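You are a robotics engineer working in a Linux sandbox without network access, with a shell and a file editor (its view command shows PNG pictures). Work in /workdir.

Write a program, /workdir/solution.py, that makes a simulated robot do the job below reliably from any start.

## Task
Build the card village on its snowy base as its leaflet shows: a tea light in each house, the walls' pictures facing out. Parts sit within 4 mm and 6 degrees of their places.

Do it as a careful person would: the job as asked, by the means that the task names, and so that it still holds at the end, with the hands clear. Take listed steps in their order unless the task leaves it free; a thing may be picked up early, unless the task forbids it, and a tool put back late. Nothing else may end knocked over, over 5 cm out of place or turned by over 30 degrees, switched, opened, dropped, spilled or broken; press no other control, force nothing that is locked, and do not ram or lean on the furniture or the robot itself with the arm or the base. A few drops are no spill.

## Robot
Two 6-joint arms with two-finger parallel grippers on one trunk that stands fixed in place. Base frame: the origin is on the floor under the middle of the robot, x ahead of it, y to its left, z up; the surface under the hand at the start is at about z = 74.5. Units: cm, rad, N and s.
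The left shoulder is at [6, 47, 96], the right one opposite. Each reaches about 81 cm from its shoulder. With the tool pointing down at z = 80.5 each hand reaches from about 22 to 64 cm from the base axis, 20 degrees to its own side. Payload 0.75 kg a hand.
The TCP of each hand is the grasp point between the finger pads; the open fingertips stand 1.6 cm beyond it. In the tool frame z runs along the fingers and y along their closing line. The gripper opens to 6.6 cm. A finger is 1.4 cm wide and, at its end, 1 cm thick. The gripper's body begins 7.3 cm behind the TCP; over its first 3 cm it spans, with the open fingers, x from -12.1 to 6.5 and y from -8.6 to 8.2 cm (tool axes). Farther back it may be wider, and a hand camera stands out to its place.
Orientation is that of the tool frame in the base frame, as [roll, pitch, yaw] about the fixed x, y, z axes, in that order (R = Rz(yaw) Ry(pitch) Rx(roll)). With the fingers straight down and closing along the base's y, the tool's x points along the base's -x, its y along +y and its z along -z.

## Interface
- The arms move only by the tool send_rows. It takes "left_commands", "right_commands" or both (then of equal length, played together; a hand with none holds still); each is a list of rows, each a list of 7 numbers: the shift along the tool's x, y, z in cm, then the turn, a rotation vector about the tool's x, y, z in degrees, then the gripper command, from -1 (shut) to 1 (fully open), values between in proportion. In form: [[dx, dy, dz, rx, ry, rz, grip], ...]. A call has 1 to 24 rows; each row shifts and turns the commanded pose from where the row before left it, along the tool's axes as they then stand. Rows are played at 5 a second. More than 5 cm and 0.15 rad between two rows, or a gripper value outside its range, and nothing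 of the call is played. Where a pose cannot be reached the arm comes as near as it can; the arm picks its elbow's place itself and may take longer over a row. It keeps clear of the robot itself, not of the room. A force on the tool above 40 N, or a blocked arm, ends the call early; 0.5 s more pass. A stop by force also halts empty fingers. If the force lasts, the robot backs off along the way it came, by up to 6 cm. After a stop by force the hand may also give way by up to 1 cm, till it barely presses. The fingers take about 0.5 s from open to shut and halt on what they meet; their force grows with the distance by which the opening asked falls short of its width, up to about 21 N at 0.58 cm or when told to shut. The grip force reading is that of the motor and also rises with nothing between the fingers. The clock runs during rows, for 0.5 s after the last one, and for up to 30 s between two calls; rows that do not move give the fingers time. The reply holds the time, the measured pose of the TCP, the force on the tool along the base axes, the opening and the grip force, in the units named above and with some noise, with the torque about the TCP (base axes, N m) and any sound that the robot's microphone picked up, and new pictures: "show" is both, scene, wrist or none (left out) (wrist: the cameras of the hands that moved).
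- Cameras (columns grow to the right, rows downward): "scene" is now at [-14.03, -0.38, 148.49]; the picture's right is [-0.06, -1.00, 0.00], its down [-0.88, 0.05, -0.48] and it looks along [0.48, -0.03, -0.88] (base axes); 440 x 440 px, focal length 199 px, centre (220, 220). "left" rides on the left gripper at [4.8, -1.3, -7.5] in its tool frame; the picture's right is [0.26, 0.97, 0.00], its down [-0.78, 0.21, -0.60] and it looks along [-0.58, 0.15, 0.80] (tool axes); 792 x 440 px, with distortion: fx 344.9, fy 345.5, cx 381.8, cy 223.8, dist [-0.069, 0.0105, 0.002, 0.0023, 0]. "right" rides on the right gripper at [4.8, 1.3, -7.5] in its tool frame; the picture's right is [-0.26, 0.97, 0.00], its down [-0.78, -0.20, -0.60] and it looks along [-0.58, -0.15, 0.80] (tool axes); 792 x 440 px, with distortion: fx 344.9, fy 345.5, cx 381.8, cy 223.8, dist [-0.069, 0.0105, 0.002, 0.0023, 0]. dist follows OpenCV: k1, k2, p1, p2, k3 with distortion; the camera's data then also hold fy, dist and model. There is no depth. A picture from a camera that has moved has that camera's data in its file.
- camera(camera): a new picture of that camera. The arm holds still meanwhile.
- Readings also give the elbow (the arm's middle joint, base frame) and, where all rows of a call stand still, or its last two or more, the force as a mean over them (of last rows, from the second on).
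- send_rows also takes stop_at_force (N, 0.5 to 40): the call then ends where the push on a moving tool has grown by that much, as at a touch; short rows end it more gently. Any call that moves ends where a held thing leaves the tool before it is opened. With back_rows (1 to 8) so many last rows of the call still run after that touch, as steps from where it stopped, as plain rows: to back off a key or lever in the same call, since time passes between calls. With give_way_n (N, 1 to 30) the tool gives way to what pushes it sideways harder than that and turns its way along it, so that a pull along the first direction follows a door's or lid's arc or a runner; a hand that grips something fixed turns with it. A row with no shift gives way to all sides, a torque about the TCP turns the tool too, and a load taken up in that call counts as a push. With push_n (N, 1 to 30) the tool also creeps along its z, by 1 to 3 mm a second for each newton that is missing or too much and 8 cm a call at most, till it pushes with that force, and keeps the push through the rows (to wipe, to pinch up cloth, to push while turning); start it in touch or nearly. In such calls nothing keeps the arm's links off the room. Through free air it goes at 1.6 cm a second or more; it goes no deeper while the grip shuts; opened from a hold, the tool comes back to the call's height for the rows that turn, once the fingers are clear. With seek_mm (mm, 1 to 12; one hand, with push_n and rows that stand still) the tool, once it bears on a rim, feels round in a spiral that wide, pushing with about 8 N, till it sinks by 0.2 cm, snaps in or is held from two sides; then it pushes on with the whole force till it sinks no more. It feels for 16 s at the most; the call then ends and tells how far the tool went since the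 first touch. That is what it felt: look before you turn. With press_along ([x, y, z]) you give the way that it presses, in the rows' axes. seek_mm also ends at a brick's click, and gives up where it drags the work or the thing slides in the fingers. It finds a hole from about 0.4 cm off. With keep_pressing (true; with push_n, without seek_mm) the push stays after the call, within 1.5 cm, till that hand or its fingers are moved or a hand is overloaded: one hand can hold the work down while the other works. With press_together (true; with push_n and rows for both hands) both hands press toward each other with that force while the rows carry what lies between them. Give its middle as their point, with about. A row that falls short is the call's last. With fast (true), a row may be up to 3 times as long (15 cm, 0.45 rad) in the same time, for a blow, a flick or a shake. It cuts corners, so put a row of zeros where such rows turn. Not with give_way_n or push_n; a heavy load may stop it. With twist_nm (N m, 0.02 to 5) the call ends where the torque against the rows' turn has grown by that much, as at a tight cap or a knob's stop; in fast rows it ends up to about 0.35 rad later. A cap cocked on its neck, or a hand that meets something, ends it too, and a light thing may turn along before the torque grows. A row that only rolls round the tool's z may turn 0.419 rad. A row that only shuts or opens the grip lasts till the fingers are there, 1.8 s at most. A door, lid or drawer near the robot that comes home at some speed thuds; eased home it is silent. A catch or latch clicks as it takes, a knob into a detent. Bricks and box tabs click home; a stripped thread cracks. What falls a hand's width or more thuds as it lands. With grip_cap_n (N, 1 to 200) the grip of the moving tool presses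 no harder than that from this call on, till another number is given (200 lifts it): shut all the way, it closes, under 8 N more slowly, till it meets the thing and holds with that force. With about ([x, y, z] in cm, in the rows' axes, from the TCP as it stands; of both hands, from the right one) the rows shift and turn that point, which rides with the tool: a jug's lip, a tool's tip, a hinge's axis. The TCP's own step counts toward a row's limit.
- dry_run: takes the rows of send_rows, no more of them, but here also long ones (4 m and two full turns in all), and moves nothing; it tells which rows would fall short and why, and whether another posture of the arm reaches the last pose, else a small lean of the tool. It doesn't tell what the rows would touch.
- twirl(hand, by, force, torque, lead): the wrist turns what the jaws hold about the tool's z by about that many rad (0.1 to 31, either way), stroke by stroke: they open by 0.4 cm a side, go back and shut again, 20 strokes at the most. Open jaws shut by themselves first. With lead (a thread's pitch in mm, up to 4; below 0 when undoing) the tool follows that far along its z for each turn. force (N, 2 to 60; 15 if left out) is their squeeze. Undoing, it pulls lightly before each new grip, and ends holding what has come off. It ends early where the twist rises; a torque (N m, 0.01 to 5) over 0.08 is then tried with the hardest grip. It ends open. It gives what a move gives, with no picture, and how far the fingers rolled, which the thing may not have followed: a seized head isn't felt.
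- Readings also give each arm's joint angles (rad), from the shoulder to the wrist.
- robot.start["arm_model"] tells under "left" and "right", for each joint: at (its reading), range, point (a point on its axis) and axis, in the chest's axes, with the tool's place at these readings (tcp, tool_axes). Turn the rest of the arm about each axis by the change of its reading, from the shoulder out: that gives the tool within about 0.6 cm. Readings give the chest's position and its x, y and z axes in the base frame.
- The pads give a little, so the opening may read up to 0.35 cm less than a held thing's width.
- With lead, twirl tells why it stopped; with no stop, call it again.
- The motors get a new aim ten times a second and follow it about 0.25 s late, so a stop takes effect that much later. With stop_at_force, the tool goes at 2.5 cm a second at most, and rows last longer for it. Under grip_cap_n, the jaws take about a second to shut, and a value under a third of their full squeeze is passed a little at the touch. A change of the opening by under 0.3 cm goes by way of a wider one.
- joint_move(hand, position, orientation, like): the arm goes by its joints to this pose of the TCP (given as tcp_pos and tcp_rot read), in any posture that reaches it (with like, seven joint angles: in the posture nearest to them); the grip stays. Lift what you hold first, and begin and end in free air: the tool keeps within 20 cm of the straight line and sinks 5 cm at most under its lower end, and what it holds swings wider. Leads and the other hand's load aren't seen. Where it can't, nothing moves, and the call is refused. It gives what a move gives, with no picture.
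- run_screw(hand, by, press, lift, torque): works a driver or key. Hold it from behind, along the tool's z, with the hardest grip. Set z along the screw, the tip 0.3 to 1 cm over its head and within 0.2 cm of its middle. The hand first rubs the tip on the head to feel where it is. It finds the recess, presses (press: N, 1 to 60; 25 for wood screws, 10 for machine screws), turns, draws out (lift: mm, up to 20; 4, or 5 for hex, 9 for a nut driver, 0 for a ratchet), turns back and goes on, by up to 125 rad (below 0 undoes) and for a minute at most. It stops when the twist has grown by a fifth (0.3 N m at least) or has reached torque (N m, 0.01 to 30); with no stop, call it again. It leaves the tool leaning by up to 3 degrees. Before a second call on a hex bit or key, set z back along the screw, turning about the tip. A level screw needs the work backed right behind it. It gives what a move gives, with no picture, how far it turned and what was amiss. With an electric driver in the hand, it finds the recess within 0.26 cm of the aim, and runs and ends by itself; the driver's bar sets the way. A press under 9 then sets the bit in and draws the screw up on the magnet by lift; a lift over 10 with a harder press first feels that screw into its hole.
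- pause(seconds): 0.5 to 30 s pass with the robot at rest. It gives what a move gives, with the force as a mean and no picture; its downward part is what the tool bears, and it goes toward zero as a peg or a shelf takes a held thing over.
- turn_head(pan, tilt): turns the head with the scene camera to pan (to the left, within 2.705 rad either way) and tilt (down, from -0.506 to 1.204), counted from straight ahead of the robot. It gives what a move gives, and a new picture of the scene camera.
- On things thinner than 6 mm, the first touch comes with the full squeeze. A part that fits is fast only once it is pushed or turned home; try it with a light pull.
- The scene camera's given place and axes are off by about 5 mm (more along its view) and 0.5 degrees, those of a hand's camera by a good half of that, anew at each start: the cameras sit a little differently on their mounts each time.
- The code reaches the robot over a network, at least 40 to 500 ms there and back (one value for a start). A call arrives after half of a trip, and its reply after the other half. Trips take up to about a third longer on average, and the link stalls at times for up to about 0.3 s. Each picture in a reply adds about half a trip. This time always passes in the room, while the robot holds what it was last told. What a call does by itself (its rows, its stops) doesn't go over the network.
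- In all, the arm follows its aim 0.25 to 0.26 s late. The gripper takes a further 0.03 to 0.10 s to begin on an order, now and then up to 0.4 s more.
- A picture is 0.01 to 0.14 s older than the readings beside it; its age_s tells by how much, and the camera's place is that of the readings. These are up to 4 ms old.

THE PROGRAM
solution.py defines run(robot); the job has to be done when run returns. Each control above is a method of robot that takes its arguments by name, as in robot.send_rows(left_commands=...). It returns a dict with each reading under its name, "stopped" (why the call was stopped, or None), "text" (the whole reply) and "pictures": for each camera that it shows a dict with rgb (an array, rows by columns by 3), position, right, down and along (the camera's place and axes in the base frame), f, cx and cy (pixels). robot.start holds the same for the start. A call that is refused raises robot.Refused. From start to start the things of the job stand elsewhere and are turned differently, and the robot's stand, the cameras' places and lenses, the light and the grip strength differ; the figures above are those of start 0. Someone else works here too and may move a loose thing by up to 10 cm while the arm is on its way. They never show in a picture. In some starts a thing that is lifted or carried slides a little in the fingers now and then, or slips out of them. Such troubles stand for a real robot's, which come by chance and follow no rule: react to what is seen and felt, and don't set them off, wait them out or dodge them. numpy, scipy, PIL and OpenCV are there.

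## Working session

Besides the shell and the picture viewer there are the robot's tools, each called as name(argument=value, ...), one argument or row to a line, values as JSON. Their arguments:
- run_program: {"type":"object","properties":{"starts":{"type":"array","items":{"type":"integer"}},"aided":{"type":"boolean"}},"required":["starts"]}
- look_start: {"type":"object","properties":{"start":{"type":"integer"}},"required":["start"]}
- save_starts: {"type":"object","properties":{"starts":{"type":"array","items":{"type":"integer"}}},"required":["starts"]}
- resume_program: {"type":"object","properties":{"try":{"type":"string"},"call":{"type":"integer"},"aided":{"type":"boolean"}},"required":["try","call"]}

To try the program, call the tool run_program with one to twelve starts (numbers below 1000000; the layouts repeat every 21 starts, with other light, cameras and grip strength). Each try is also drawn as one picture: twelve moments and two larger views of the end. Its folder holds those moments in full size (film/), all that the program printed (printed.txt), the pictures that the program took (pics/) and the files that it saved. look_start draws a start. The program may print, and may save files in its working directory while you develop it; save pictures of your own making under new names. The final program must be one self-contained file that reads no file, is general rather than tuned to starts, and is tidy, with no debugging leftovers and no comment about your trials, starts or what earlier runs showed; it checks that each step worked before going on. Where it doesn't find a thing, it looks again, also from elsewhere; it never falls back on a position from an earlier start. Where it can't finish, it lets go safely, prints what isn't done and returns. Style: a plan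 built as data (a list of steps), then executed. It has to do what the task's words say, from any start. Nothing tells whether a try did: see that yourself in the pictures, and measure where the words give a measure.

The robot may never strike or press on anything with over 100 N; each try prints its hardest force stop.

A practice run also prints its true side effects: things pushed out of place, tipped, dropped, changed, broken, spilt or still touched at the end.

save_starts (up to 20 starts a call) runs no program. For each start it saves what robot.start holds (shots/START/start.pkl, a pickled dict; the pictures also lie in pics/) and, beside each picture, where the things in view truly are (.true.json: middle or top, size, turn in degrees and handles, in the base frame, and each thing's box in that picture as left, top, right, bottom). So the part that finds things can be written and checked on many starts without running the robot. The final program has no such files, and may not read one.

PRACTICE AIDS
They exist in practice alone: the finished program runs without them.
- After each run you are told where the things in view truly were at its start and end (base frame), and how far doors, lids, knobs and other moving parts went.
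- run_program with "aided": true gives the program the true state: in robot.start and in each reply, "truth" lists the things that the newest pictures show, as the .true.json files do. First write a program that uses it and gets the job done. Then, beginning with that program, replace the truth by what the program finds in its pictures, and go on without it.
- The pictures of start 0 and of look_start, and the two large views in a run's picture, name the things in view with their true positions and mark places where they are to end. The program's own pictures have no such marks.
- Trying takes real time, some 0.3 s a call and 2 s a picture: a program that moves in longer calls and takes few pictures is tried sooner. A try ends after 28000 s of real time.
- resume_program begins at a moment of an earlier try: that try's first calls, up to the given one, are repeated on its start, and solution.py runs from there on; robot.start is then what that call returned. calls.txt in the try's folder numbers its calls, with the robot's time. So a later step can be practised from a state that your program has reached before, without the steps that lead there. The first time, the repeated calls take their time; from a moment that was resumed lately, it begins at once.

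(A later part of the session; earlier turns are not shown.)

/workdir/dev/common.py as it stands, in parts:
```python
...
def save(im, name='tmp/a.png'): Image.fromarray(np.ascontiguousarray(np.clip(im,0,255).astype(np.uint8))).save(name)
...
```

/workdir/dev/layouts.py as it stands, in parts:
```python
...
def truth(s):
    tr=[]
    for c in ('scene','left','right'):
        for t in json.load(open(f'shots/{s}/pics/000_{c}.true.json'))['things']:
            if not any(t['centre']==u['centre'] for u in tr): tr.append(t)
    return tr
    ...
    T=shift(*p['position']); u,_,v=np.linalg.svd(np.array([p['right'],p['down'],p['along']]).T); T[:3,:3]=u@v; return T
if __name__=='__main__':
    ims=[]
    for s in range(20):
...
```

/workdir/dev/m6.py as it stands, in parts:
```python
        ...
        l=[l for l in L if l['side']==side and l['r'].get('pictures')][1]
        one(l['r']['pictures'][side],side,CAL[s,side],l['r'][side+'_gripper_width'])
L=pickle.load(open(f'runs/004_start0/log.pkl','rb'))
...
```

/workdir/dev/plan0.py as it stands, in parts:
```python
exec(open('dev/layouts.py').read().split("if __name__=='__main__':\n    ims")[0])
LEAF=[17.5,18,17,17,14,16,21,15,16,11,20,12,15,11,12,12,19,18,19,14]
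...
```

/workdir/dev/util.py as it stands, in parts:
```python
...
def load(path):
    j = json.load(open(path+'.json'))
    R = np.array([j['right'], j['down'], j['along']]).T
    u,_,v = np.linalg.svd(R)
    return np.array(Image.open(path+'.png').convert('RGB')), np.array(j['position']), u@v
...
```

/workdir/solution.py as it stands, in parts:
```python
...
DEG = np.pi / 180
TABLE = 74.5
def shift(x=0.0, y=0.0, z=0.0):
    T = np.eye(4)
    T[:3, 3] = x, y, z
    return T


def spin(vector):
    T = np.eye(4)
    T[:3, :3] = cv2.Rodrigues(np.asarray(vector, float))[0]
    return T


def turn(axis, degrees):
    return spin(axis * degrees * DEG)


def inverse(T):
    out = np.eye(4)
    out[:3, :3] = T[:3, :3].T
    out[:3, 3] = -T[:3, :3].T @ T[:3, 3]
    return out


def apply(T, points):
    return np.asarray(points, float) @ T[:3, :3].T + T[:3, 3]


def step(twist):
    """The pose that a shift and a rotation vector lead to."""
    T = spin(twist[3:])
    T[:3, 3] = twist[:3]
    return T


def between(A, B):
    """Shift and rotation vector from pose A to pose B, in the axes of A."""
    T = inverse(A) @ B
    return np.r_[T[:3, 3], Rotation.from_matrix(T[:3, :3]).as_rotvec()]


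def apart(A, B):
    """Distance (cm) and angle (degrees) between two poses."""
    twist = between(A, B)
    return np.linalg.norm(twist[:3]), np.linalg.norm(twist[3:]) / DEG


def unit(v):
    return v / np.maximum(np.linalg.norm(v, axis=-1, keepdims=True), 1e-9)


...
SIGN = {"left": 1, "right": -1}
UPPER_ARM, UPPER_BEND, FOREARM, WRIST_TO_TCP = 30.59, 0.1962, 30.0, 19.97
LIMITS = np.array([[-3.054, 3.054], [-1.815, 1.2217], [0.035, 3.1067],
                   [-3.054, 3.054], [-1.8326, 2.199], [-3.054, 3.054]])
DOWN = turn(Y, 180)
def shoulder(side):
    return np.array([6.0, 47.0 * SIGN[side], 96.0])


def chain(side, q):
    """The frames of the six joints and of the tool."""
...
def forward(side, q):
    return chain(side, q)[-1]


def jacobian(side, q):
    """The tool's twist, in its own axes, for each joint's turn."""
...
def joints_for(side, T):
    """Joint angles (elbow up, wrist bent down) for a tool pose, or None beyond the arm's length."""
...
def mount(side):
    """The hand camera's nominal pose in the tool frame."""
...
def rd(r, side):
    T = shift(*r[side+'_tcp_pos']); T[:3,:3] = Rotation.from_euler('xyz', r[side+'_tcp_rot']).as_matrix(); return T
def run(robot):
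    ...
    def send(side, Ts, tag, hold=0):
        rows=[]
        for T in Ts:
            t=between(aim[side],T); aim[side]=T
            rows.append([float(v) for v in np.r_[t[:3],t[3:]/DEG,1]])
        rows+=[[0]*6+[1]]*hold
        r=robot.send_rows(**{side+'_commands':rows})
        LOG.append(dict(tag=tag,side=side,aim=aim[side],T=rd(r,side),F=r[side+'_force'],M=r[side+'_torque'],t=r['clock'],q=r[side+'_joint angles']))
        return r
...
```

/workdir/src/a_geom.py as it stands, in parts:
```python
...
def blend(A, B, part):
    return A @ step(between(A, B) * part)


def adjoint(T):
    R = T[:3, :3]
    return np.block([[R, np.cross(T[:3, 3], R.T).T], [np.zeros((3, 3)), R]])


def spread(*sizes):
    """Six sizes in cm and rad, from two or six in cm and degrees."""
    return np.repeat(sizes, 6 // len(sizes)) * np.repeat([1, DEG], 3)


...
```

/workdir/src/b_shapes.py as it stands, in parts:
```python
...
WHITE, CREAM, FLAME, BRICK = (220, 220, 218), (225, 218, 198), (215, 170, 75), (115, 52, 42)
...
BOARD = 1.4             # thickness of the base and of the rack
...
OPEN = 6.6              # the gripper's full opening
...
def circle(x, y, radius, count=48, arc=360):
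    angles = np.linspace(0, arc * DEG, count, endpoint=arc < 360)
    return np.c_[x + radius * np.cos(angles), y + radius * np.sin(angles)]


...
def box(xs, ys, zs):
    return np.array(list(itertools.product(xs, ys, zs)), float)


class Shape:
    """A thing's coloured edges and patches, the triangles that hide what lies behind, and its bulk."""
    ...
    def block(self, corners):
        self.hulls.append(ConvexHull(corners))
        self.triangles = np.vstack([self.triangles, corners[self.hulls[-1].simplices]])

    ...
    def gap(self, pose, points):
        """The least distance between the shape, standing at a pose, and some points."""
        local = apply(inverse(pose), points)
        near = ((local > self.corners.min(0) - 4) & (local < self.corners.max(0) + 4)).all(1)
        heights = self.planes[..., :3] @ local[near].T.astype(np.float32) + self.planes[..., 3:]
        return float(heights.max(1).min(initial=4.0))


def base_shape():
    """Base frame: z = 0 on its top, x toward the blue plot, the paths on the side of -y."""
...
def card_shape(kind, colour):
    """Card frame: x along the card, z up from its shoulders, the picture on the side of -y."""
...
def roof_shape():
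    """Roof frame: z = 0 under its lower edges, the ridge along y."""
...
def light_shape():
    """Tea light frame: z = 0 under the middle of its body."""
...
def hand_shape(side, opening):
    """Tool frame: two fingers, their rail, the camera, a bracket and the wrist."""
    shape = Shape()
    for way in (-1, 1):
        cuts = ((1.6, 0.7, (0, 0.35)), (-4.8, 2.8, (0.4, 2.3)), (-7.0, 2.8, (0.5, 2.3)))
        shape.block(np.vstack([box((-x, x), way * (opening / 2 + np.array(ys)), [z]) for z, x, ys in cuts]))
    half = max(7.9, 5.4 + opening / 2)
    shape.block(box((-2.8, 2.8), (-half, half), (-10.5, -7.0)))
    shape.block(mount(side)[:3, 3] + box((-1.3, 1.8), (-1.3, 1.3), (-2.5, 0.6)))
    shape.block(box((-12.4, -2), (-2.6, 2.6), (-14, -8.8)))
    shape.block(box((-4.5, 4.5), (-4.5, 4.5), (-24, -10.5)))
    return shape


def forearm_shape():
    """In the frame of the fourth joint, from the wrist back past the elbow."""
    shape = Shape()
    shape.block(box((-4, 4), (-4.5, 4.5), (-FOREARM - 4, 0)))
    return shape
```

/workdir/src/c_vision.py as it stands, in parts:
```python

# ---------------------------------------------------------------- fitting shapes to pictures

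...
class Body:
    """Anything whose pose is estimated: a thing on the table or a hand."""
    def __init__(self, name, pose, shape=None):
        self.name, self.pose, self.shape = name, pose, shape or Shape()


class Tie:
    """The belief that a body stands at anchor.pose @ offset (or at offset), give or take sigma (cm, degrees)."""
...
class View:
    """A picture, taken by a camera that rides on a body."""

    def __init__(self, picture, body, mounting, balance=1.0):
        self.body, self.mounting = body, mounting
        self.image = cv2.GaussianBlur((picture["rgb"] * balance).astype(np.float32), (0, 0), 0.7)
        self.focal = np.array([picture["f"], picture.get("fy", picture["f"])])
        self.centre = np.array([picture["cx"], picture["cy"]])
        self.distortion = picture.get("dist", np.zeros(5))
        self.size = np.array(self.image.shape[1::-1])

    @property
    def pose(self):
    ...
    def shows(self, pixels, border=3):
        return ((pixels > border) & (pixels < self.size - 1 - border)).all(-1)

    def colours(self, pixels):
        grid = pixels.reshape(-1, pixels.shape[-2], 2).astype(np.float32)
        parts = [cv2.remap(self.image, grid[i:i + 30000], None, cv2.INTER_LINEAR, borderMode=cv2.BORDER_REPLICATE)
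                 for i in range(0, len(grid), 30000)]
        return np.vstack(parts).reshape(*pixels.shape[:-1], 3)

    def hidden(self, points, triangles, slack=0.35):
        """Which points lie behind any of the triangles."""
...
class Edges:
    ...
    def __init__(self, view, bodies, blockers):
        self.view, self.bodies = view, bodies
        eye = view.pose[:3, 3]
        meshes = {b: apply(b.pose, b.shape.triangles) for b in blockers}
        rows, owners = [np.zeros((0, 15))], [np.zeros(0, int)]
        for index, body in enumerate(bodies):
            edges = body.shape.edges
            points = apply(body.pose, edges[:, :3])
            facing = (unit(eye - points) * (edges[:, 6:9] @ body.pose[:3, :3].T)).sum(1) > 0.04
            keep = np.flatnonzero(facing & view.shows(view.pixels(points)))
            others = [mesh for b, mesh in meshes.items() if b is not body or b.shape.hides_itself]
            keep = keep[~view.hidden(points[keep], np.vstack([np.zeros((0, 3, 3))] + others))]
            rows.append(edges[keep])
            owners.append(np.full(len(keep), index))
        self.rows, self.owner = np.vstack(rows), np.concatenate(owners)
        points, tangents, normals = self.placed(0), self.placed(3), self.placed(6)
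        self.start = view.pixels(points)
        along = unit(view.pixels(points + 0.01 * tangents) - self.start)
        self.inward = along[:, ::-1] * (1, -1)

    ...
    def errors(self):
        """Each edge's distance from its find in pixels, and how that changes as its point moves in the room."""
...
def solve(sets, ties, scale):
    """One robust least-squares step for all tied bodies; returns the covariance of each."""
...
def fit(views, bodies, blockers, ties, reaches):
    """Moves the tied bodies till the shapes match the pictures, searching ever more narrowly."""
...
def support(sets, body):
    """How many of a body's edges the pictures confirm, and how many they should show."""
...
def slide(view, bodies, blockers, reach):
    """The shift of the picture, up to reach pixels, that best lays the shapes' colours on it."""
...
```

```bash
cd /workdir && python3 - <<'EOF'
s=open('src/b_shapes.py').read()
s=s.replace("    shape.block(mount(side)[:3, 3] + box((-1.3, 1.8), (-1.3, 1.3), (-2.5, 0.6)))\n","    shape.hulls.append(ConvexHull(mount(side)[:3, 3] + box((-1.3, 1.8), (-1.3, 1.3), (-2.5, 0.6))))\n")
open('src/b_shapes.py','w').write(s)
s=open('src/c_vision.py').read()
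s=s.replace('''    def __init__(self, picture, body, mounting, balance=1.0):
        self.body, self.mounting = body, mounting
        self.image = cv2.GaussianBlur((picture["rgb"] * balance).astype(np.float32), (0, 0), 0.7)
''','''    def __init__(self, picture, body, mounting, balance=1.0, arms=()):
        self.rgb, self.body, self.mounting, self.balance, self.arms = picture["rgb"], body, mounting, balance, list(arms)
''').replace('''        self.size = np.array(self.image.shape[1::-1])

''','''        self.size = np.array(self.rgb.shape[1::-1])

    @functools.cached_property
    def image(self):
        return cv2.GaussianBlur((self.rgb * self.balance).astype(np.float32), (0, 0), 0.7)

''').replace("for b in blockers}","for b in blockers + view.arms}")
open('src/c_vision.py','w').write(s)
EOF
cat > src/e_arm.py <<'EOF'


# ---------------------------------------------------------------- one arm

class Trouble(Exception):
    """A step did not go as it should."""


def read_pose(reply, side):
    T = shift(*reply[side + "_tcp_pos"])
    T[:3, :3] = Rotation.from_euler("xyz", reply[side + "_tcp_rot"]).as_matrix()
    return T


class Arm:
    """An arm with soft joints, whose readings are corrected by what its camera sees."""

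    # Likely sizes of the errors: joint zeros, the shoulder's place, the camera's seat.
    DOUBT = np.r_[np.array([1.2, 1, 1.5, 3, 3, 3]) * DEG, 1.2, 1.2, 0.4, spread(0.35, 0.35)]

    def __init__(self, robot, side):
        self.robot, self.side = robot, side
        self.errors, self.sightings, self.trim = np.zeros(15), [], np.eye(4)
        self.lead = np.array([[5, -4, -7, 3, 2, 4], [-6, -32, -20, -4, -8, -7]]) / 1000    # aim less reading, each way
        self.hand, self.forearm = Body(side + " hand", np.eye(4)), Body(side + " forearm", np.eye(4), forearm_shape())
        self.grip, self.held, self.hold = OPEN, None, None
        self.read(robot.start)
        self.aim = self.q

    def read(self, reply):
        self.reply = reply
        self.q = joints_for(self.side, read_pose(reply, self.side))
        if self.q is None:
            self.q = np.delete(reply[self.side + "_joint angles"], 2)
        self.opening = reply[self.side + "_gripper_width"]
        self.refresh()

    def refresh(self):
        self.hand.pose, self.forearm.pose = self.tool(self.q), self.frames(self.q)[3]
        self.hand.shape = hand_shape(self.side, round(self.opening, 1))
        if self.held:
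            self.held.pose = self.hand.pose @ self.hold

    def frames(self, q):
        return self.trim @ shift(*self.errors[6:9]) @ np.array(chain(self.side, q + self.errors[:6]))

    def tool(self, q):
        return self.frames(q)[-1]

    @property
    def mounting(self):
        return mount(self.side) @ step(self.errors[9:])

    def posture(self, pose, bend=0.3):
        """The readings that put the tool at a pose, or None if that is beyond easy reach."""
        q = joints_for(self.side, inverse(self.trim @ shift(*self.errors[6:9])) @ pose)
        if q is None:
            return None
        q = q - self.errors[:6]
        easy = q[2] > UPPER_BEND + bend and q[4] > bend and (abs(q - LIMITS.mean(1)) < np.ptp(LIMITS, axis=1) / 2 - bend / 6).all()
        return q if easy else None

    def calibrate(self):
        """Finds the errors that best explain where the camera was seen to be at each reading."""
        def misfit(e):
            rows = [between(shift(*e[6:9]) @ forward(self.side, q + e[:6]) @ mount(self.side) @ step(e[9:]), view.pose)
                    / spread(0.06, 0.12) for q, view in self.sightings]
            return np.concatenate(rows + [e / self.DOUBT])
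        self.errors = least_squares(misfit, self.errors, loss="soft_l1", f_scale=2, x_scale=self.DOUBT, ftol=1e-4).x
        self.refresh()

    def anchor(self):
        """Makes the commanded pose a known one."""
        position, orientation = (list(self.reply[f"{self.side}_tcp_{name}"]) for name in ("pos", "rot"))
        self.aim = self.q
        self.read(self.robot.joint_move(hand=self.side, position=position, orientation=orientation))

    def play(self, aims, **options):
        """Sends the joints through these aims."""
        rows, last = [], self.aim
        for aim in aims:
            distance, angle = apart(forward(self.side, last), forward(self.side, aim))
            stops = [forward(self.side, q) for q in np.linspace(last, aim, 2 + int(max(distance / 4.5, angle / 7.5)))]
            for twist in map(between, stops, stops[1:]):
                rows.append([*map(float, twist / spread(1, 1)), float(np.clip(2 * self.grip / OPEN - 1, -1, 1))])
            last = aim
        for first in range(0, len(rows), 24):
            reply = self.robot.send_rows(**{self.side + "_commands": rows[first:first + 24]}, **options)
            self.read(reply)
            if reply["stopped"] or "out of reach" in reply["text"]:
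                self.anchor()
                raise Trouble(f"the {self.side} arm was stopped: {reply['stopped'] or 'out of reach'}")
        self.aim = last

    def jaws(self, opening):
        self.grip = opening
        self.play([self.aim] * 3)

    def follow(self, path):
        """Goes through these readings, aiming past them by as much as the joints trail."""
        path = np.array(path)
        ways = np.tanh(np.diff(path, axis=0, prepend=[self.q]) / 0.001)
        lead, aims = np.clip(self.aim - self.q, self.lead[1], self.lead[0]), []
        for q, way in zip(path, ways):
            lead = lead + abs(way) * (np.where(way > 0, *self.lead) - lead)
            aims.append(q + lead)
        self.play(aims)

    def line(self, pose, pace=0.5):
        """Moves the tool straight to a pose, by about pace cm a row."""
        distance, angle = apart(self.hand.pose, pose)
        count = int(max(distance, angle / 5) / pace) + 1
        path = [self.posture(blend(self.hand.pose, pose, (i + 1) / count), 0.1) for i in range(count)]
        if any(q is None for q in path) or abs(np.diff([self.q] + path, axis=0)).max() > 0.5:
            raise Trouble(f"the {self.side} arm cannot go straight there")
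        self.follow(path)

    def settle(self, goal, offset, tolerance, tries=20):
        """Nudges the joints till a frame at an offset from the tool is at its goal, within a tolerance along its axes."""
        tolerance, grain = spread(*tolerance), np.array([3, 3, 3, 0.6, 0.6, 1.2]) * DEG
        for _ in range(tries):
            error = between(self.hand.pose @ offset, goal) / tolerance
            if abs(error).max() < 1:
                return True
            J = adjoint(inverse(offset)) @ jacobian(self.side, self.q + self.errors[:6]) / tolerance[:, None]
            change = np.linalg.solve(J.T @ J + np.diag(grain ** -2.0), J.T @ error)
            way = np.sign(change) * (abs(change) * np.linalg.norm(J, axis=0) > 0.4)
            further = np.maximum(way * (self.aim - self.q), way * np.where(way > 0, *self.lead))
            before = self.q
            self.play([np.where(way, self.q + change + way * further, self.aim)])
            for row, sign in enumerate((1, -1)):
                moved = (way == sign) & (sign * (self.q - before) > 0.001)
                self.lead[row, moved] += 0.3 * np.clip(self.aim - self.q - self.lead[row], -0.01, 0.01)[moved]
        return False
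EOF
cat > src/f_bench.py <<'EOF'


# ---------------------------------------------------------------- the bench: seeing and moving among the things

class Bench:
    """Keeps track of the things on the table and moves the hands among them."""

    def __init__(self, robot):
        self.robot = robot
        self.arms = [Arm(robot, side) for side in SIGN]
        self.lenses = dict(robot.start["pictures"])
        self.balance = dict.fromkeys(self.lenses, np.ones(3))
        self.dice = np.random.default_rng(0)
        self.base = self.rack = None
        self.parts, self.clutter = [], np.zeros((0, 3))

    def other(self, arm):
        return self.arms[1 - self.arms.index(arm)]

    @property
    def things(self):
        return [thing for thing in (self.base, self.rack) if thing] + self.parts

    # ---- room to move

    def obstacles(self, *ignored):
        ignored += tuple(arm.held for arm in self.arms)
        return np.vstack([self.clutter] + [apply(b.pose, b.shape.dots) for b in self.things if b not in ignored])

    def gauge(self, arm, *ignored):
        """A function that tells how much room an arm has in a posture, with its load."""
        other = self.other(arm)
        points = self.obstacles(*ignored)
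        neighbour = np.vstack([apply(b.pose, b.shape.dots) for b in (other.hand, other.forearm, other.held) if b])

        def room(q):
            frames = arm.frames(q)
            moving = [(arm.hand.shape, frames[-1]), (arm.forearm.shape, frames[3])]
            if arm.held:
                moving.append((arm.held.shape, frames[-1] @ arm.hold))
            return min(min(shape.gap(pose, points), shape.gap(pose, neighbour) - 1.5,
                           apply(pose, shape.corners)[:, 2].min() - TABLE) for shape, pose in moving)
        return room

    def detours(self, arm, goal):
        """Lists of postures to pass on the way: none at first, then ever wider ones."""
        yield []
        ends = arm.hand.pose, arm.tool(goal)
        for attempt in range(400):
            vias = []
            for end, q in zip(ends, (arm.q, goal)):
                size = min(6 + attempt / 4, 25)
                home = unit((shoulder(arm.side) - end[:3, 3]) * (1, 1, 0))
                move = size * (self.dice.uniform(0.2, 1) * Z + self.dice.uniform(0, 0.8) * home + self.dice.normal(0, 0.15, 3))
                via = arm.posture(shift(*move) @ end)
                if via is not None and abs(via - q).max() < 2:
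                    vias.append(via)
            if vias:
                yield vias

    def travel(self, arm, goal):
        """Takes an arm to a posture by a way that is clear."""
        room = self.gauge(arm)
        ends = [(arm.tool(q), min(room(q), 2.2)) for q in (arm.q, goal)]

        def clear(q):
            pose = arm.tool(q)
            wanted = min(gap - 0.3 + 0.2 * np.dot(apart(pose, end), (1, 0.1)) for end, gap in ends)
            return room(q) > min(wanted, 2.2)

        for vias in self.detours(arm, goal):
            path = []
            for a, b in zip([arm.q] + vias, vias + [goal]):
                count = int(abs(b - a) @ (50, 50, 45, 15, 25, 10) / 2.5) + 1
                path += list(np.linspace(a, b, count + 1)[1:])
            if all(map(clear, path[3::6] + path)):
                ease = np.linspace(0, np.pi, int(len(path) * 0.8) + 4)[1:]
                stops = np.array([arm.q] + path)
                arm.follow(np.array([np.interp((1 - np.cos(ease)) / 2 * len(path), range(len(stops)), column)
                                     for column in stops.T]).T)
                return
        raise Trouble(f"no clear way for the {arm.side} hand")

    def park(self, arm):
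        goal = arm.posture(shift(27, 33 * SIGN[arm.side], 104) @ turn(Z, -25 * SIGN[arm.side]) @ DOWN)
        if abs(goal - arm.q).max() > 0.15:
            self.travel(arm, goal)

    # ---- seeing

    def imagine(self, arm, q):
        """The view that an arm's camera has in a posture."""
        hand = Body(arm.hand.name, arm.tool(q), arm.hand.shape)
        others = [Body(b.name, b.pose, b.shape) for b in (self.other(arm).hand, self.other(arm).forearm)]
        return View(self.lenses[arm.side], hand, arm.mounting, self.balance[arm.side], [hand] + others)

    def shoot(self, arm):
        reply = self.robot.camera(camera=arm.side)
        self.lenses[arm.side] = reply["pictures"][arm.side]
        for each in self.arms:
            each.read(reply)
        return self.imagine(arm, arm.q)

    def viewpoints(self, arm, target, distances, elevations, count):
        """Postures, well clear of everything, from which an arm's camera looks at a point."""
        room, found = self.gauge(arm), []
        axis = spin(X * 0.28) [:3, :3]
        for _ in range(count * 60):
            heading, roll = self.dice.uniform(0, 360, 2)
            look = turn(Z, heading) @ turn(Y, 90 + self.dice.uniform(*elevations)) @ turn(Z, roll)
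            camera = shift(*target) @ look @ shift(z=-self.dice.uniform(*distances)) @ turn(X, -16)
            q = arm.posture(camera @ inverse(arm.mounting), 0.45)
            if q is not None and abs(q[3]) < 1.7 and abs(q[5]) < 2.6 and room(q) > 2.4:
                found.append(q)
                if len(found) == count:
                    break
        return found

    def whiten(self, view, name):
        """Sets a camera's colour balance by the snow on the base."""
        spots = self.base.shape.patches
        points = apply(self.base.pose, spots[(spots[:, 6:9] == WHITE).all(1), :3])
        pixels = view.pixels(points)
        seen = view.shows(pixels) & ~view.hidden(points, np.vstack([apply(b.pose, b.shape.triangles) for b in view.arms + self.parts]))
        if seen.sum() >= 5:
            self.balance[name] = view.balance * WHITE / np.percentile(view.colours(pixels[seen][None])[0], 65, axis=0)

    def calibrate(self, arm, wanted=6):
        """Looks at the base from several sides, to learn where the arm truly is at its readings."""
        known = np.diag(Arm.DOUBT ** -2.0)
        for _ in range(2 * wanted):
            if len(arm.sightings) >= wanted:
                return
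            first = not arm.sightings
            places = self.viewpoints(arm, self.base.pose[:3, 3] + (2, 3 * SIGN[arm.side], 0),
                                     (30, 36) if first else (22, 34), (55, 85) if first else (35, 85), 40)
            gains = []
            for q in places:
                J = np.c_[jacobian(arm.side, q), np.r_[arm.tool(q)[:3, :3].T, np.zeros((3, 3))], adjoint(arm.mounting)]
                gains.append(J.T @ (J / spread(0.06, 0.12)[:, None] ** 2))
            best = int(np.argmax([np.linalg.slogdet(known + gain)[1] for gain in gains]))
            self.travel(arm, places[best])
            arm.play([arm.aim] * 2)
            view = self.shoot(arm)
            guess = view.body.pose
            across, down = slide(view, self.things, self.parts, 64 if len(arm.sightings) < 2 else 24) / view.focal
            view.body.pose = view.pose @ spin([down, -across, 0]) @ inverse(view.mounting)
            ties = [Tie(view.body, guess, (1.5, 6))] + self.ties([thing for thing in self.things if thing is not self.base])
            sets, _ = fit([view], self.things, self.parts, ties, (16, 10, 6, 4, 2.5, 1.5))
            good, total = support(sets, self.base)
            self.note("calibrate", arm.side, good, total, apart(guess, view.body.pose), sets=sets)
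            if good > max(150, 0.5 * total):
                self.whiten(view, arm.side)
                known = known + gains[best]
                arm.sightings.append((arm.q, view))
                arm.calibrate()
        raise Trouble(f"the {arm.side} camera does not find the base")

    def ties(self, things):
        """What is known of where things are before a picture is taken."""
        ties = []
        for thing in things:
            if thing.seat is not None:
                board, offset = thing.seat
                ties.append(Tie(thing, offset, (0.05, 0.03, 0.05, 1.5, 0.3, 0.3), board))
            else:
                yaw = np.arctan2(thing.pose[1, 0], thing.pose[0, 0]) / DEG
                ties.append(Tie(thing, shift(*thing.pose[:2, 3], thing.level) @ turn(Z, yaw),
                                (thing.doubt, thing.doubt, 0.02, 0.05, 0.05, thing.doubt * thing.swing)))
        return ties

    def note(self, *words, sets=None):
        pass
EOF
python3 - <<'EOF'
s=open('/workdir/src/f_bench.py').read()
s=s.replace("        axis = spin(X * 0.28) [:3, :3]\n","")
open('/workdir/src/f_bench.py','w').write(s)
s=open('/workdir/src/c_vision.py').read()
s=s.replace('''        self.name, self.pose, self.shape = name, pose, shape or Shape()
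''','''        self.name, self.pose, self.shape = name, pose, shape or Shape()
        self.seat, self.level, self.doubt, self.swing = None, TABLE, 0.5, 2
''')
open('/workdir/src/c_vision.py','w').write(s)
EOF
cat > dev/harness.py <<'EOF'


import pickle, time, os
from PIL import Image
np.set_printoptions(suppress=True, precision=2, linewidth=200)
def overlay(edges, k=2):
    im = cv2.resize(np.clip(edges.view.image,0,255).astype(np.uint8), None, fx=k, fy=k, interpolation=cv2.INTER_CUBIC)
    e, _, pts = edges.errors(); px = edges.view.pixels(pts)
    for p, w, x in zip(px, edges.weight, e):
        c = (0,255,0) if w > 0 and abs(x) < 1 else (255,255,0) if w > 0 else (255,0,255)
        cv2.circle(im, tuple(int(round(v*16)) for v in (p+0.5)*k-0.5), 16, c, -1, cv2.LINE_AA, 4)
    return im[::-1, ::-1] if edges.view.size[0] > 500 else im
class Spy:
    def __init__(s, robot, n=0): s.r, s.n, s.start, s.Refused, s.log, s.last = robot, n, robot.start, robot.Refused, [], robot.start
    def __getattr__(s, name):
        if name.startswith('__'): raise AttributeError(name)
        f = getattr(s.r, name)
        def g(**kw):
            out = f(**kw); s.n += 1; s.last = out
            s.log.append((s.n, name, kw, {k: v for k, v in out.items() if k not in ('pictures', 'text', 'truth')}))
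            for l in out['text'].split('\n'):
                if not l.startswith(('left_', 'right_', 'clock', 'chest', 'head pan')) and l.strip() and name != 'camera' and name != 'turn_head': print('   !', s.n, l[:200])
            return out
        return g
def fmt(w):
    if isinstance(w, (tuple, list, np.ndarray)):
        try: return '[' + ' '.join(f'{float(x):.2f}' for x in w) + ']'
        except Exception: return str(w)
    return f'{w:.2f}' if isinstance(w, (float, np.floating)) else str(w)
def note(self, *words, sets=None):
    print(self.robot.n, *map(fmt, words))
    for i, e in enumerate(sets or []):
        Image.fromarray(np.ascontiguousarray(overlay(e))).save(f'o{self.robot.n:04d}_{i}.jpg', quality=88)
Bench.note = note
CLASSES = {}
class P(pickle.Pickler):
    def persistent_id(s, o):
        if isinstance(o, Spy): return 'robot'
        if isinstance(o, type) and globals().get(o.__name__) is o and o.__module__ == Bench.__module__: return o.__name__
def keep(b, name=None):
    with open(name or f'state{b.robot.n:04d}.pkl', 'wb') as f: P(f).dump(b)
    print('   kept', b.robot.n)
def restore(path, robot):
    class U(pickle.Unpickler):
        def persistent_load(s, pid): return robot if pid == 'robot' else globals()[pid]
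    return U(open(path, 'rb')).load()
def dump(b): pickle.dump(b.robot.log, open('log.pkl', 'wb'))
EOF
cat > dev/e6.py <<'EOF'

front=[('window','red'),('short',None),('window','blue'),('door','red'),('short',None),('window','red')]
back=[('door','blue'),('tall',None),('gable','red'),('window','blue'),('gable','blue'),('tall',None)]
seats=[(k,-22.05+8.4*i,-3.1) for i,k in enumerate(front)]+[(k,-19.95+8.4*i,3.1) for i,k in enumerate(back)]
def from_truth(b, truth):
    t=[t for t in truth if t['name']=='village base'][0]
    b.base=Body('base',shift(*t['centre'][:2],TABLE+BOARD)@turn(Z,t['yaw']),base_shape()); b.base.level=TABLE+BOARD
    g={t['size'][2]:np.array(t['centre'][:2]) for t in truth if t['name']=='gable wall'}
    d={t['size'][2]:np.array(t['centre'][:2]) for t in truth if t['name']=='door wall'}
    v=g[11.0]-d[11.0]; R=shift(*g[9.0],TABLE+BOARD)@turn(Z,np.degrees(np.arctan2(v[1],v[0])))@shift(3.15,-3.1)
    sh=Shape(); sh.hulls.append(ConvexHull(box((-26.5,26.5),(-5.5,5.5),(-0.01,0))))
    b.rack=Body('rack',R,sh); b.rack.level=TABLE+BOARD; b.rack.doubt=0.1
    for k,u,v in seats:
        off=shift(u,v,-0.8 if k[0]=='tall' else 0)
        c=Body(f'{k[1]} {k[0]}',R@off,card_shape(*k)); c.seat=(b.rack,off); c.kind,c.colour=k; b.parts.append(c)
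    for t in truth:
        if t['name'] in('snowy roof','battery tea light'):
            c=Body(t['name'],shift(*t['centre'][:2],TABLE)@turn(Z,t['yaw']),roof_shape() if 'roof' in t['name'] else light_shape()); c.kind='roof' if 'roof' in t['name'] else 'light'; c.swing=10; b.parts.append(c)
    b.clutter=apply(R,[(u,17+h*0.35,h-1.4) for u in range(-26,22) for h in range(0,26)]+[(u,v,4) for u in range(-50,-30) for v in range(-22,5)])
def run(robot):
    robot=Spy(robot); b=Bench(robot); from_truth(b,robot.start['truth'])
    t0=time.time()
    for a in b.arms: a.anchor()
    b.park(b.arms[1])
    for a in b.arms:
        b.calibrate(a); print(a.errors[:6]/DEG,a.errors[6:12],a.errors[12:]/DEG,b.balance[a.side],time.time()-t0)
        b.park(a)
    keep(b); dump(b)
EOF
cat src/*.py dev/harness.py dev/e6.py > solution.py; python3 -c "
import solution"; cat > dev/fake.py <<'EOF'
# kinematic stand-in, to catch plain errors before a try
exec(open('dev/layouts.py').read().split("if __name__=='__main__':\n    ims")[0])
class Fake:
    Refused=RuntimeError
    def __init__(s,n):
        s.start=pickle.load(open(f'shots/{n}/start.pkl','rb')); s.start['truth']=truth(n); s.T={k:rd(s.start,k) for k in SIGN}; s.w=dict.fromkeys(SIGN,6.6)
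    def reply(s):
        r=dict(s.start); r['text']=''; r['stopped']=None
        for k in SIGN: r[k+'_tcp_pos']=s.T[k][:3,3].tolist(); r[k+'_tcp_rot']=Rotation.from_matrix(s.T[k][:3,:3]).as_euler('xyz').tolist(); r[k+'_gripper_width']=s.w[k]
        return r
    def joint_move(s,**k): return s.reply()
    def camera(s,**k): return s.reply()
    def send_rows(s,**k):
        for side in SIGN:
            for row in k.get(side+'_commands',[]):
                assert np.linalg.norm(row[:3])<5 and np.linalg.norm(row[3:6])<8.59, row
                s.T[side]=s.T[side]@step(np.array(row[:6])*spread(1,1)); s.w[side]=max(0.3,(row[6]+1)*3.3)
        return s.reply()
EOF
cd tmp && python3 - <<'EOF' 2>&1 | tail -12
import os; os.chdir('/workdir')
exec(open('dev/fake.py').read()); F=Fake(0)
exec(open('dev/harness.py').read()); exec(open('dev/e6.py').read()); os.chdir('tmp')
t=time.time()
try: run(F)
finally: print(time.time()-t)
EOF
```

```text
32 calibrate left 22 748 [1.09 3.69]
37 calibrate left 15 761 [1.48 1.87]
41 calibrate left 14 705 [1.18 4.24]
45 calibrate left 24 748 [1.18 4.84]
48 calibrate left 20 597 [1.11 9.89]
13.965271472930908
Traceback (most recent call last):
  File "<stdin>", line 5, in <module>
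  File "<string>", line 26, in run
  File "/workdir/src/f_bench.py", line 156, in calibrate
    raise Trouble(f"the {arm.side} camera does not find the base")
Trouble: the left camera does not find the base
```

run_program(
  starts=[0],
  aided=true,
)

```text
start 0: the program crashed; ended at 17 s after 8 calls; force stops 0; side effects: none; picture: runs/008_start0/film.png
truly, at the start (base frame, cm): village base middle [36.4, -2.8, 75.4], turned -81.0 degrees; battery tea light middle [64.0, 9.4, 76.3], turned 20.0 degrees; snowy roof middle [41.1, 21.0, 77.5], turned -87.0 degrees; door wall middle [49.8, -6.3, 79.6], turned -90.0 degrees; gable wall middle [56.1, 0.0, 79.6], turned -90.0 degrees; window wall middle [50.0, 18.9, 78.0], turned -90.0 degrees; window wall middle [49.7, -23.1, 78.0], turned -90.0 degrees; battery tea light middle [32.0, -27.8, 76.3], turned -111.0 degrees; snowy roof middle [40.5, -25.5, 77.5], turned -95.0 degrees; door wall middle [56.2, 16.8, 80.6], turned -90.0 degrees; gable wall middle [56.0, -16.8, 80.6], turned -90.0 degrees; window wall middle [56.0, -8.4, 79.0], turned -90.0 degrees; window wall middle [49.9, 2.1, 79.0], turned -90.0 degrees; short fir half middle [50.0, 10.5, 78.5], turned -90.0 degrees; tall fir half middle [56.1, 8.4, 79.7], turned -90.0 degrees; short fir half middle [49.8, -14.7, 78.5], turned -90.0 degrees
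truly, at the end (base frame, cm): village base middle [36.4, -2.8, 75.4], turned -81.0 degrees; snowy roof middle [41.1, 21.0, 77.5], turned -87.0 degrees; door wall middle [49.8, -6.3, 79.6], turned -90.0 degrees; gable wall middle [56.1, 0.0, 79.6], turned -90.0 degrees; window wall middle [50.0, 18.9, 78.0], turned -90.0 degrees; window wall middle [49.7, -23.1, 78.0], turned -90.0 degrees; battery tea light middle [32.0, -27.8, 76.3], turned -111.0 degrees; snowy roof middle [40.5, -25.5, 77.5], turned -95.0 degrees; door wall middle [56.2, 16.8, 80.6], turned -90.0 degrees; gable wall middle [56.0, -16.8, 80.6], turned -90.0 degrees; window wall middle [56.0, -8.4, 79.0], turned -90.0 degrees; window wall middle [49.9, 2.1, 79.0], turned -90.0 degrees; short fir half middle [50.0, 10.5, 78.5], turned -90.0 degrees; tall fir half middle [56.1, 8.4, 79.7], turned -90.0 degrees; short fir half middle [49.8, -14.7, 78.5], turned -90.0 degrees; tall fir half middle [55.9, -25.2, 79.7], turned -90.0 degrees
   ! 3 right joints allow a turn about the tool's z of: [2.793, -3.142]
   ! 4 right joints allow a turn about the tool's z of: [2.793, -3.142]
   ! 5 left joints allow a turn about the tool's z of: [4.712, -1.222]
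   ! 6 left joints allow a turn about the tool's z of: [4.712, -1.222]
   ! 7 left joints allow a turn about the tool's z of: [4.712, -1.222]
Traceback (most recent call last):
  File "solution.py", line 969, in run
    b.calibrate(a); print(a.errors[:6]/DEG,a.errors[6:12],a.errors[12:]/DEG,b.balance[a.side],time.time()-t0)
    ~~~~~~~~~~~^^^
  File "solution.py", line 867, in calibrate
    view = self.shoot(arm)
  File "solution.py", line 825, in shoot
    each.read(reply)
    ~~~~~~~~~^^^^^^^
  File "solution.py", line 622, in read
    self.q = joints_for(self.side, read_pose(reply, self.side))
                                   ~~~~~~~~~^^^^^^^^^^^^^^^^^^
  File "solution.py", line 600, in read_pose
    T = shift(*reply[side + "_tcp_pos"])
               ~~~~~^^^^^^^^^^^^^^^^^^^
KeyError: 'left_tcp_pos'
```

```bash
cd /workdir && python3 - <<'EOF'
s=open('src/f_bench.py').read()
s=s.replace('''    def shoot(self, arm):
        reply = self.robot.camera(camera=arm.side)
        self.lenses[arm.side] = reply["pictures"][arm.side]
        for each in self.arms:
            each.read(reply)
        return self.imagine(arm, arm.q)
''','''    def shoot(self, *arms):
        """New pictures from hands that stand still."""
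        reply = self.robot.send_rows(show="wrist", **{arm.side + "_commands": [arm.row(np.zeros(6))] for arm in arms})
        self.lenses.update(reply["pictures"])
        for arm in self.arms:
            arm.read(reply)
        return [self.imagine(arm, arm.q) for arm in arms]
''').replace('''            arm.play([arm.aim] * 2)
            view = self.shoot(arm)
''','''            view, = self.shoot(arm)
''')
open('src/f_bench.py','w').write(s)
s=open('src/e_arm.py').read()
s=s.replace('''            for twist in map(between, stops, stops[1:]):
                rows.append([*map(float, twist / spread(1, 1)), float(np.clip(2 * self.grip / OPEN - 1, -1, 1))])
''','''            rows += [self.row(twist) for twist in map(between, stops, stops[1:])]
''').replace('''    def play(self''','''    def row(self, twist):
        return [*map(float, twist / spread(1, 1)), float(np.clip(2 * self.grip / OPEN - 1, -1, 1))]

    def play(self''')
open('src/e_arm.py','w').write(s)
s=open('dev/harness.py').read()
s=s.replace("and l.strip() and","and 'joints allow' not in l and l.strip() and")
open('dev/harness.py','w').write(s)
EOF
cat src/*.py dev/harness.py dev/e6.py > solution.py
```

```text
(no output)
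```

run_program(
  starts=[0],
  aided=true,
)

```text
start 0: the program crashed; ended at 80 s after 23 calls; force stops 0; side effects: none; picture: runs/009_start0/film.png
truly, at the start (base frame, cm): village base middle [36.4, -2.8, 75.4], turned -81.0 degrees; battery tea light middle [64.0, 9.4, 76.3], turned 20.0 degrees; snowy roof middle [41.1, 21.0, 77.5], turned -87.0 degrees; door wall middle [49.8, -6.3, 79.6], turned -90.0 degrees; gable wall middle [56.1, 0.0, 79.6], turned -90.0 degrees; window wall middle [50.0, 18.9, 78.0], turned -90.0 degrees; window wall middle [49.7, -23.1, 78.0], turned -90.0 degrees; battery tea light middle [32.0, -27.8, 76.3], turned -111.0 degrees; snowy roof middle [40.5, -25.5, 77.5], turned -95.0 degrees; door wall middle [56.2, 16.8, 80.6], turned -90.0 degrees; gable wall middle [56.0, -16.8, 80.6], turned -90.0 degrees; window wall middle [56.0, -8.4, 79.0], turned -90.0 degrees; window wall middle [49.9, 2.1, 79.0], turned -90.0 degrees; short fir half middle [50.0, 10.5, 78.5], turned -90.0 degrees; tall fir half middle [56.1, 8.4, 79.7], turned -90.0 degrees; short fir half middle [49.8, -14.7, 78.5], turned -90.0 degrees
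truly, at the end (base frame, cm): village base middle [36.4, -2.8, 75.4], turned -81.0 degrees; battery tea light middle [64.0, 9.4, 76.3], turned 20.0 degrees; snowy roof middle [41.1, 21.0, 77.5], turned -87.0 degrees; door wall middle [49.8, -6.3, 79.6], turned -90.0 degrees; gable wall middle [56.1, 0.0, 79.6], turned -90.0 degrees; window wall middle [50.0, 18.9, 78.0], turned -90.0 degrees; window wall middle [49.7, -23.1, 78.0], turned -90.0 degrees; battery tea light middle [32.0, -27.8, 76.3], turned -111.0 degrees; snowy roof middle [40.5, -25.5, 77.5], turned -95.0 degrees; door wall middle [56.2, 16.8, 80.6], turned -90.0 degrees; gable wall middle [56.0, -16.8, 80.6], turned -90.0 degrees; window wall middle [56.0, -8.4, 79.0], turned -90.0 degrees; window wall middle [49.9, 2.1, 79.0], turned -90.0 degrees; short fir half middle [50.0, 10.5, 78.5], turned -90.0 degrees; tall fir half middle [56.1, 8.4, 79.7], turned -90.0 degrees; short fir half middle [49.8, -14.7, 78.5], turned -90.0 degrees
7 calibrate left 572 574 [0.74 2.17]
12 calibrate left 684 759 [0.43 0.82]
16 calibrate left 633 721 [0.30 0.20]
20 calibrate left 602 697 [0.15 0.24]
   ! 22 left hand out of reach, approached as far as the arm can: row 9 (row 9: the arm would meet the robot's body; short by 0.4 cm and 0.07 rad)
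   ! 23 stops so far: 1
   ! 23 stopped (left hand): the arm was blocked (hand on the robot's body); the commanded pose is now the measured one
Traceback (most recent call last):
  File "solution.py", line 971, in run
    b.calibrate(a); print(a.errors[:6]/DEG,a.errors[6:12],a.errors[12:]/DEG,b.balance[a.side],time.time()-t0)
    ~~~~~~~~~~~^^^
  File "solution.py", line 868, in calibrate
    self.travel(arm, places[best])
    ~~~~~~~~~~~^^^^^^^^^^^^^^^^^^^
  File "solution.py", line 805, in travel
    arm.follow(np.array([np.interp((1 - np.cos(ease)) / 2 * len(path), range(len(stops)), column)
    ~~~~~~~~~~^^^^^^^^^^^^^^^^^^^^^^^^^^^^^^^^^^^^^^^^^^^^^^^^^^^^^^^^^^^^^^^^^^^^^^^^^^^^^^^^^^^
  File "solution.py", line 699, in follow
    self.play(aims)
    ~~~~~~~~~^^^^^^
  File "solution.py", line 684, in play
    raise Trouble(f"the {self.side} arm was stopped: {reply['stopped'] or 'out of reach'}")
<run_path>.Trouble: the left arm was stopped: out of reach
```

View /workdir/runs/009_start0/film.png

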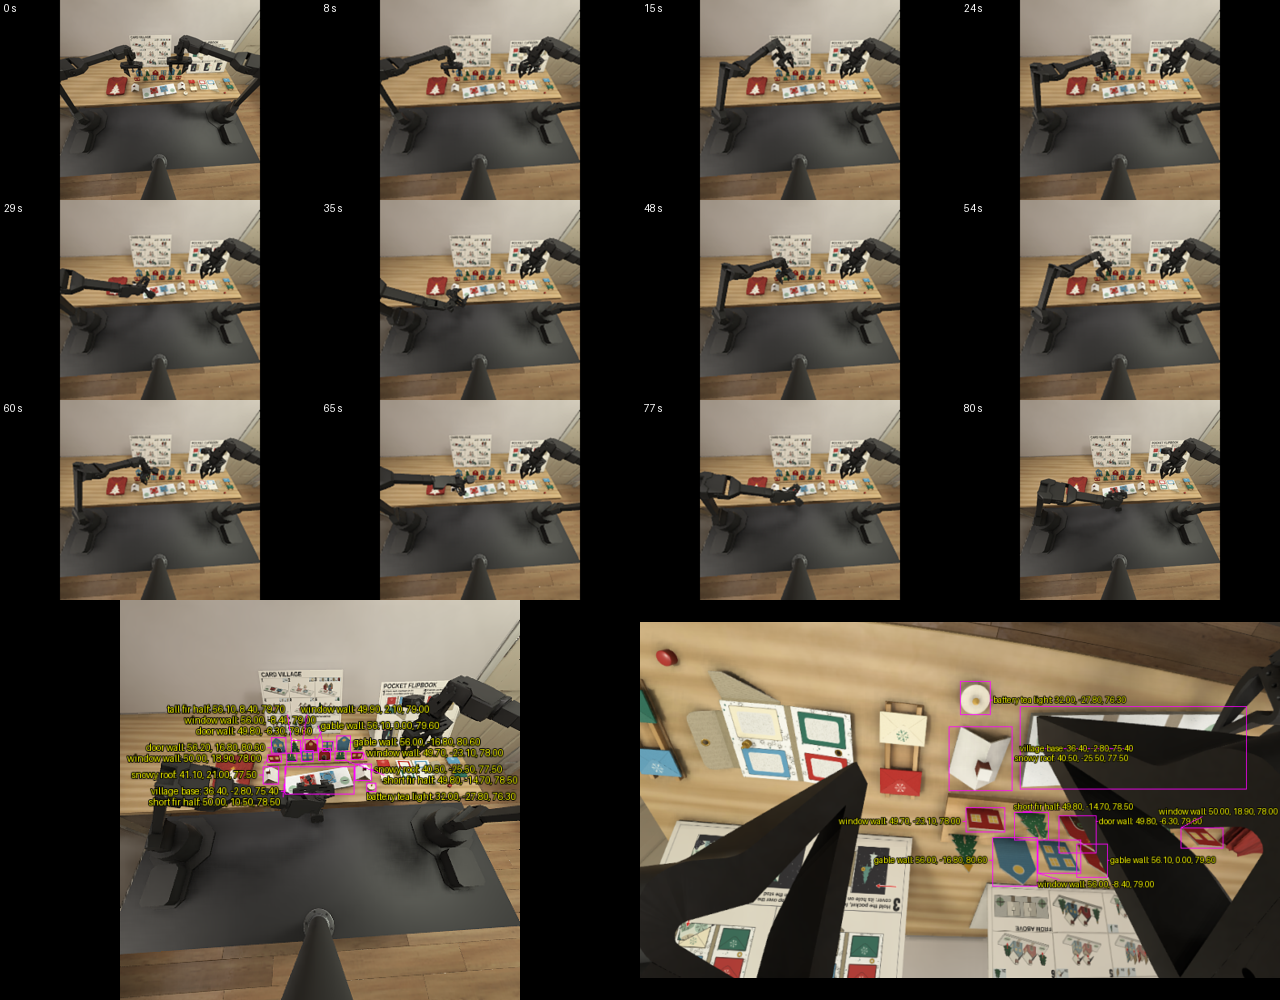

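```bash
cd /workdir && cat runs/009_start0/calls.txt | tail -8; ls runs/009_start0 runs/009_start0/film
```

```text
16 53.5 s send_rows
17 59.6 s send_rows
18 65.0 s send_rows
19 69.1 s send_rows
20 69.9 s send_rows
21 77.1 s send_rows
22 79.5 s send_rows
23 80.3 s joint_move
runs/009_start0:
calls.txt
film
film.png
o0007_0.jpg
o0012_0.jpg
o0016_0.jpg
o0020_0.jpg
pics
printed.txt
solution.py

runs/009_start0/film:
00_0s.png
01_8s.png
02_15s.png
03_24s.png
04_29s.png
05_35s.png
06_48s.png
07_54s.png
08_60s.png
09_65s.png
10_77s.png
11_80s.png
```

```bash
cd /workdir && cat > dev/e7.py <<'EOF'

def run(robot):
    print(robot.start['text'][:700])
    def jm(side,T):
        r=robot.joint_move(hand=side,position=[float(v) for v in T[:3,3]],orientation=[float(v) for v in Rotation.from_matrix(T[:3,:3]).as_euler('xyz')]); return r
    def dry(side,A,B):
        t=between(A,B)/spread(1,1)
        r=robot.dry_run(**{side+'_commands':[[*map(float,t),1]]})
        return r.get(side+' hand would fall short','ok')[:150]
    robot.send_rows(left_commands=[[0,0,-1,0,0,0,1]]*2)
    T0=rd(robot.start,'left'); print(joints_for('left',T0))
    try:
        jm('left',shift(0,0,12)@T0)
    except Exception as e: print(e)
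    A=shift(25,10,105)@DOWN; jm('left',A)
    for x,y in ((22,10),(20,10),(18,10),(16,10),(14,10),(12,10),(8,10),(20,25),(16,25),(20,33),(24,40)):
        B=shift(x,y,105)@DOWN; jm('left',B)
        print(x,y,dry('left',B,shift(x,y,75)@DOWN))
    # hand against its own forearm
    q=np.array([0.9,0.0,1.3,0,1.2,0])
    for q5 in (0,1.57,3.0):
        q[5]=q5; A=forward('left',q); jm('left',A)
        rows=[]; last=A
        for q4 in np.arange(1.3,2.2,0.05):
            B=forward('left',np.r_[q[:4],q4,q5]); rows.append([*map(float,between(last,B)/spread(1,1)),1]); last=B
        print('q5',q5,robot.dry_run(left_commands=rows).get('left hand would fall short','ok')[:200])
    jm('left',shift(27,33,104)@DOWN)
    for tr,tl,fl in ((-55,15,90),(-45,45,90),(-30,30,90),(0,0,90),(-55,15,-90)):
        C=shift(36,0,100)@turn(Z,-90)
        R=C@turn(Y,-tr)@turn(Z,90)@DOWN
        L=C@turn(Y,-tl)@turn(Z,-fl)@DOWN
        try:
            jm('right',R); A=shift(0,22,0)@L; jm('left',A)
            print(tr,tl,fl,dry('left',A,L))
        except Exception as e: print(e)
def rd(r, side):
    T = shift(*r[side+'_tcp_pos']); T[:3,:3] = Rotation.from_euler('xyz', r[side+'_tcp_rot']).as_matrix(); return T
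EOF
cat src/a_geom.py dev/e7.py > solution.py
```

```text
(no output)
```

resume_program(
  try="009_start0",
  call=22,
)

```text
start 0: the program ran to its end; ended at 132 s after 47 calls; force stops 0; side effects: none; picture: runs/010_start0/film.png
truly, at the start (base frame, cm): village base middle [36.4, -2.8, 75.4], turned -81.0 degrees; battery tea light middle [64.0, 9.4, 76.3], turned 20.0 degrees; snowy roof middle [41.1, 21.0, 77.5], turned -87.0 degrees; door wall middle [49.8, -6.3, 79.6], turned -90.0 degrees; gable wall middle [56.1, 0.0, 79.6], turned -90.0 degrees; window wall middle [50.0, 18.9, 78.0], turned -90.0 degrees; window wall middle [49.7, -23.1, 78.0], turned -90.0 degrees; battery tea light middle [32.0, -27.8, 76.3], turned -111.0 degrees; snowy roof middle [40.5, -25.5, 77.5], turned -95.0 degrees; door wall middle [56.2, 16.8, 80.6], turned -90.0 degrees; gable wall middle [56.0, -16.8, 80.6], turned -90.0 degrees; window wall middle [56.0, -8.4, 79.0], turned -90.0 degrees; window wall middle [49.9, 2.1, 79.0], turned -90.0 degrees; short fir half middle [50.0, 10.5, 78.5], turned -90.0 degrees; tall fir half middle [56.1, 8.4, 79.7], turned -90.0 degrees; short fir half middle [49.8, -14.7, 78.5], turned -90.0 degrees
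truly, at the end (base frame, cm): village base middle [36.4, -2.8, 75.4], turned -81.0 degrees; battery tea light middle [64.0, 9.4, 76.3], turned 20.0 degrees; snowy roof middle [41.1, 21.0, 77.5], turned -87.0 degrees; door wall middle [49.8, -6.3, 79.6], turned -90.0 degrees; gable wall middle [56.1, 0.0, 79.6], turned -90.0 degrees; window wall middle [50.0, 18.9, 78.0], turned -90.0 degrees; window wall middle [49.7, -23.1, 78.0], turned -90.0 degrees; battery tea light middle [32.0, -27.8, 76.3], turned -111.0 degrees; snowy roof middle [40.5, -25.5, 77.5], turned -95.0 degrees; door wall middle [56.2, 16.8, 80.6], turned -90.0 degrees; gable wall middle [56.0, -16.8, 80.6], turned -90.0 degrees; window wall middle [56.0, -8.4, 79.0], turned -90.0 degrees; window wall middle [49.9, 2.1, 79.0], turned -90.0 degrees; short fir half middle [50.0, 10.5, 78.5], turned -90.0 degrees; tall fir half middle [56.1, 8.4, 79.7], turned -90.0 degrees; short fir half middle [49.8, -14.7, 78.5], turned -90.0 degrees
-1.066]
left_elbow: [8.31, 23.34, 115.5]
left hand out of reach, approached as far as the arm can: row 9 (row 9: the arm would meet the robot's body; short by 0.4 cm and 0.07 rad)
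right_tcp_pos: [27.1, -33.28, 104.56]
right_tcp_rot: [-3.141, 0.028, -2.707]
right_force: [-0.2, 0.8, 0.3]
right_torque: [-0.04, -0.03, -0.05]
right_gripper_width: 6.63
right_grip_force: 0.0
right_joint angles: [0.579, -0.37, 0.0, 1.995, -0.003, 1.491, 0.143]
right_e
[ 1.47119063  0.67860193  1.49774551 -1.04816023  1.16238567 -1.0668334 ]
22 10 row 1 (row 1: the arm would meet the robot's body; short by 1.9 cm and 0.0 rad; no clear posture reaches the last pose from here; it does with the too
20 10 row 1 (row 1: the arm would meet the robot's body; short by 4.4 cm and 0.0 rad; no clear posture reaches the last pose from here; it does with the too
18 10 row 1 (row 1: the arm would meet the robot's body; short by 10.4 cm and 0.0 rad; no clear posture reaches the last pose from here; it does with the to
16 10 row 1 (row 1: the arm would meet the robot's body; short by 10.4 cm and 0.0 rad; no clear posture reaches the last pose from here)
14 10 row 1 (row 1: the arm would meet the robot's body; short by 10.4 cm and 0.0 rad; no clear posture reaches the last pose from here)
12 10 row 1 (row 1: the arm would meet the robot's body; short by 10.4 cm and 0.0 rad; no clear posture reaches the last pose from here)
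8 10 row 1 (row 1: the arm would meet the robot's body; short by 10.4 cm and 0.0 rad; no clear posture reaches the last pose from here)
20 25 row 1 (row 1: the arm would meet the robot's body; short by 4.4 cm and 0.0 rad; no clear posture reaches the last pose from here; it does with the too
16 25 row 1 (row 1: the arm would meet the robot's body; short by 10.4 cm and 0.0 rad; no clear posture reaches the last pose from here)
20 33 row 1 (row 1: the arm would meet the robot's body; short by 4.4 cm and 0.0 rad; no clear posture reaches the last pose from here; it does with the too
24 40 row 1 (row 1: the arm would meet the robot's body; short by 0.6 cm and 0.0 rad; no clear posture reaches the last pose from here; it does with the too
q5 0 ok
q5 1.57 ok
q5 3.0 ok
-55 15 90 ok
-45 45 90 row 1 (row 1: joint 6 at its end (1 is at the shoulder); short by 21.0 cm and 0.017 rad; another posture of the arm reaches the last pose)
-30 30 90 ok
0 0 90 row 1 (row 1: the arm would meet the other arm; short by 9.5 cm and 0.0 rad; no clear posture reaches the last pose from here)
-55 15 -90 ok
```

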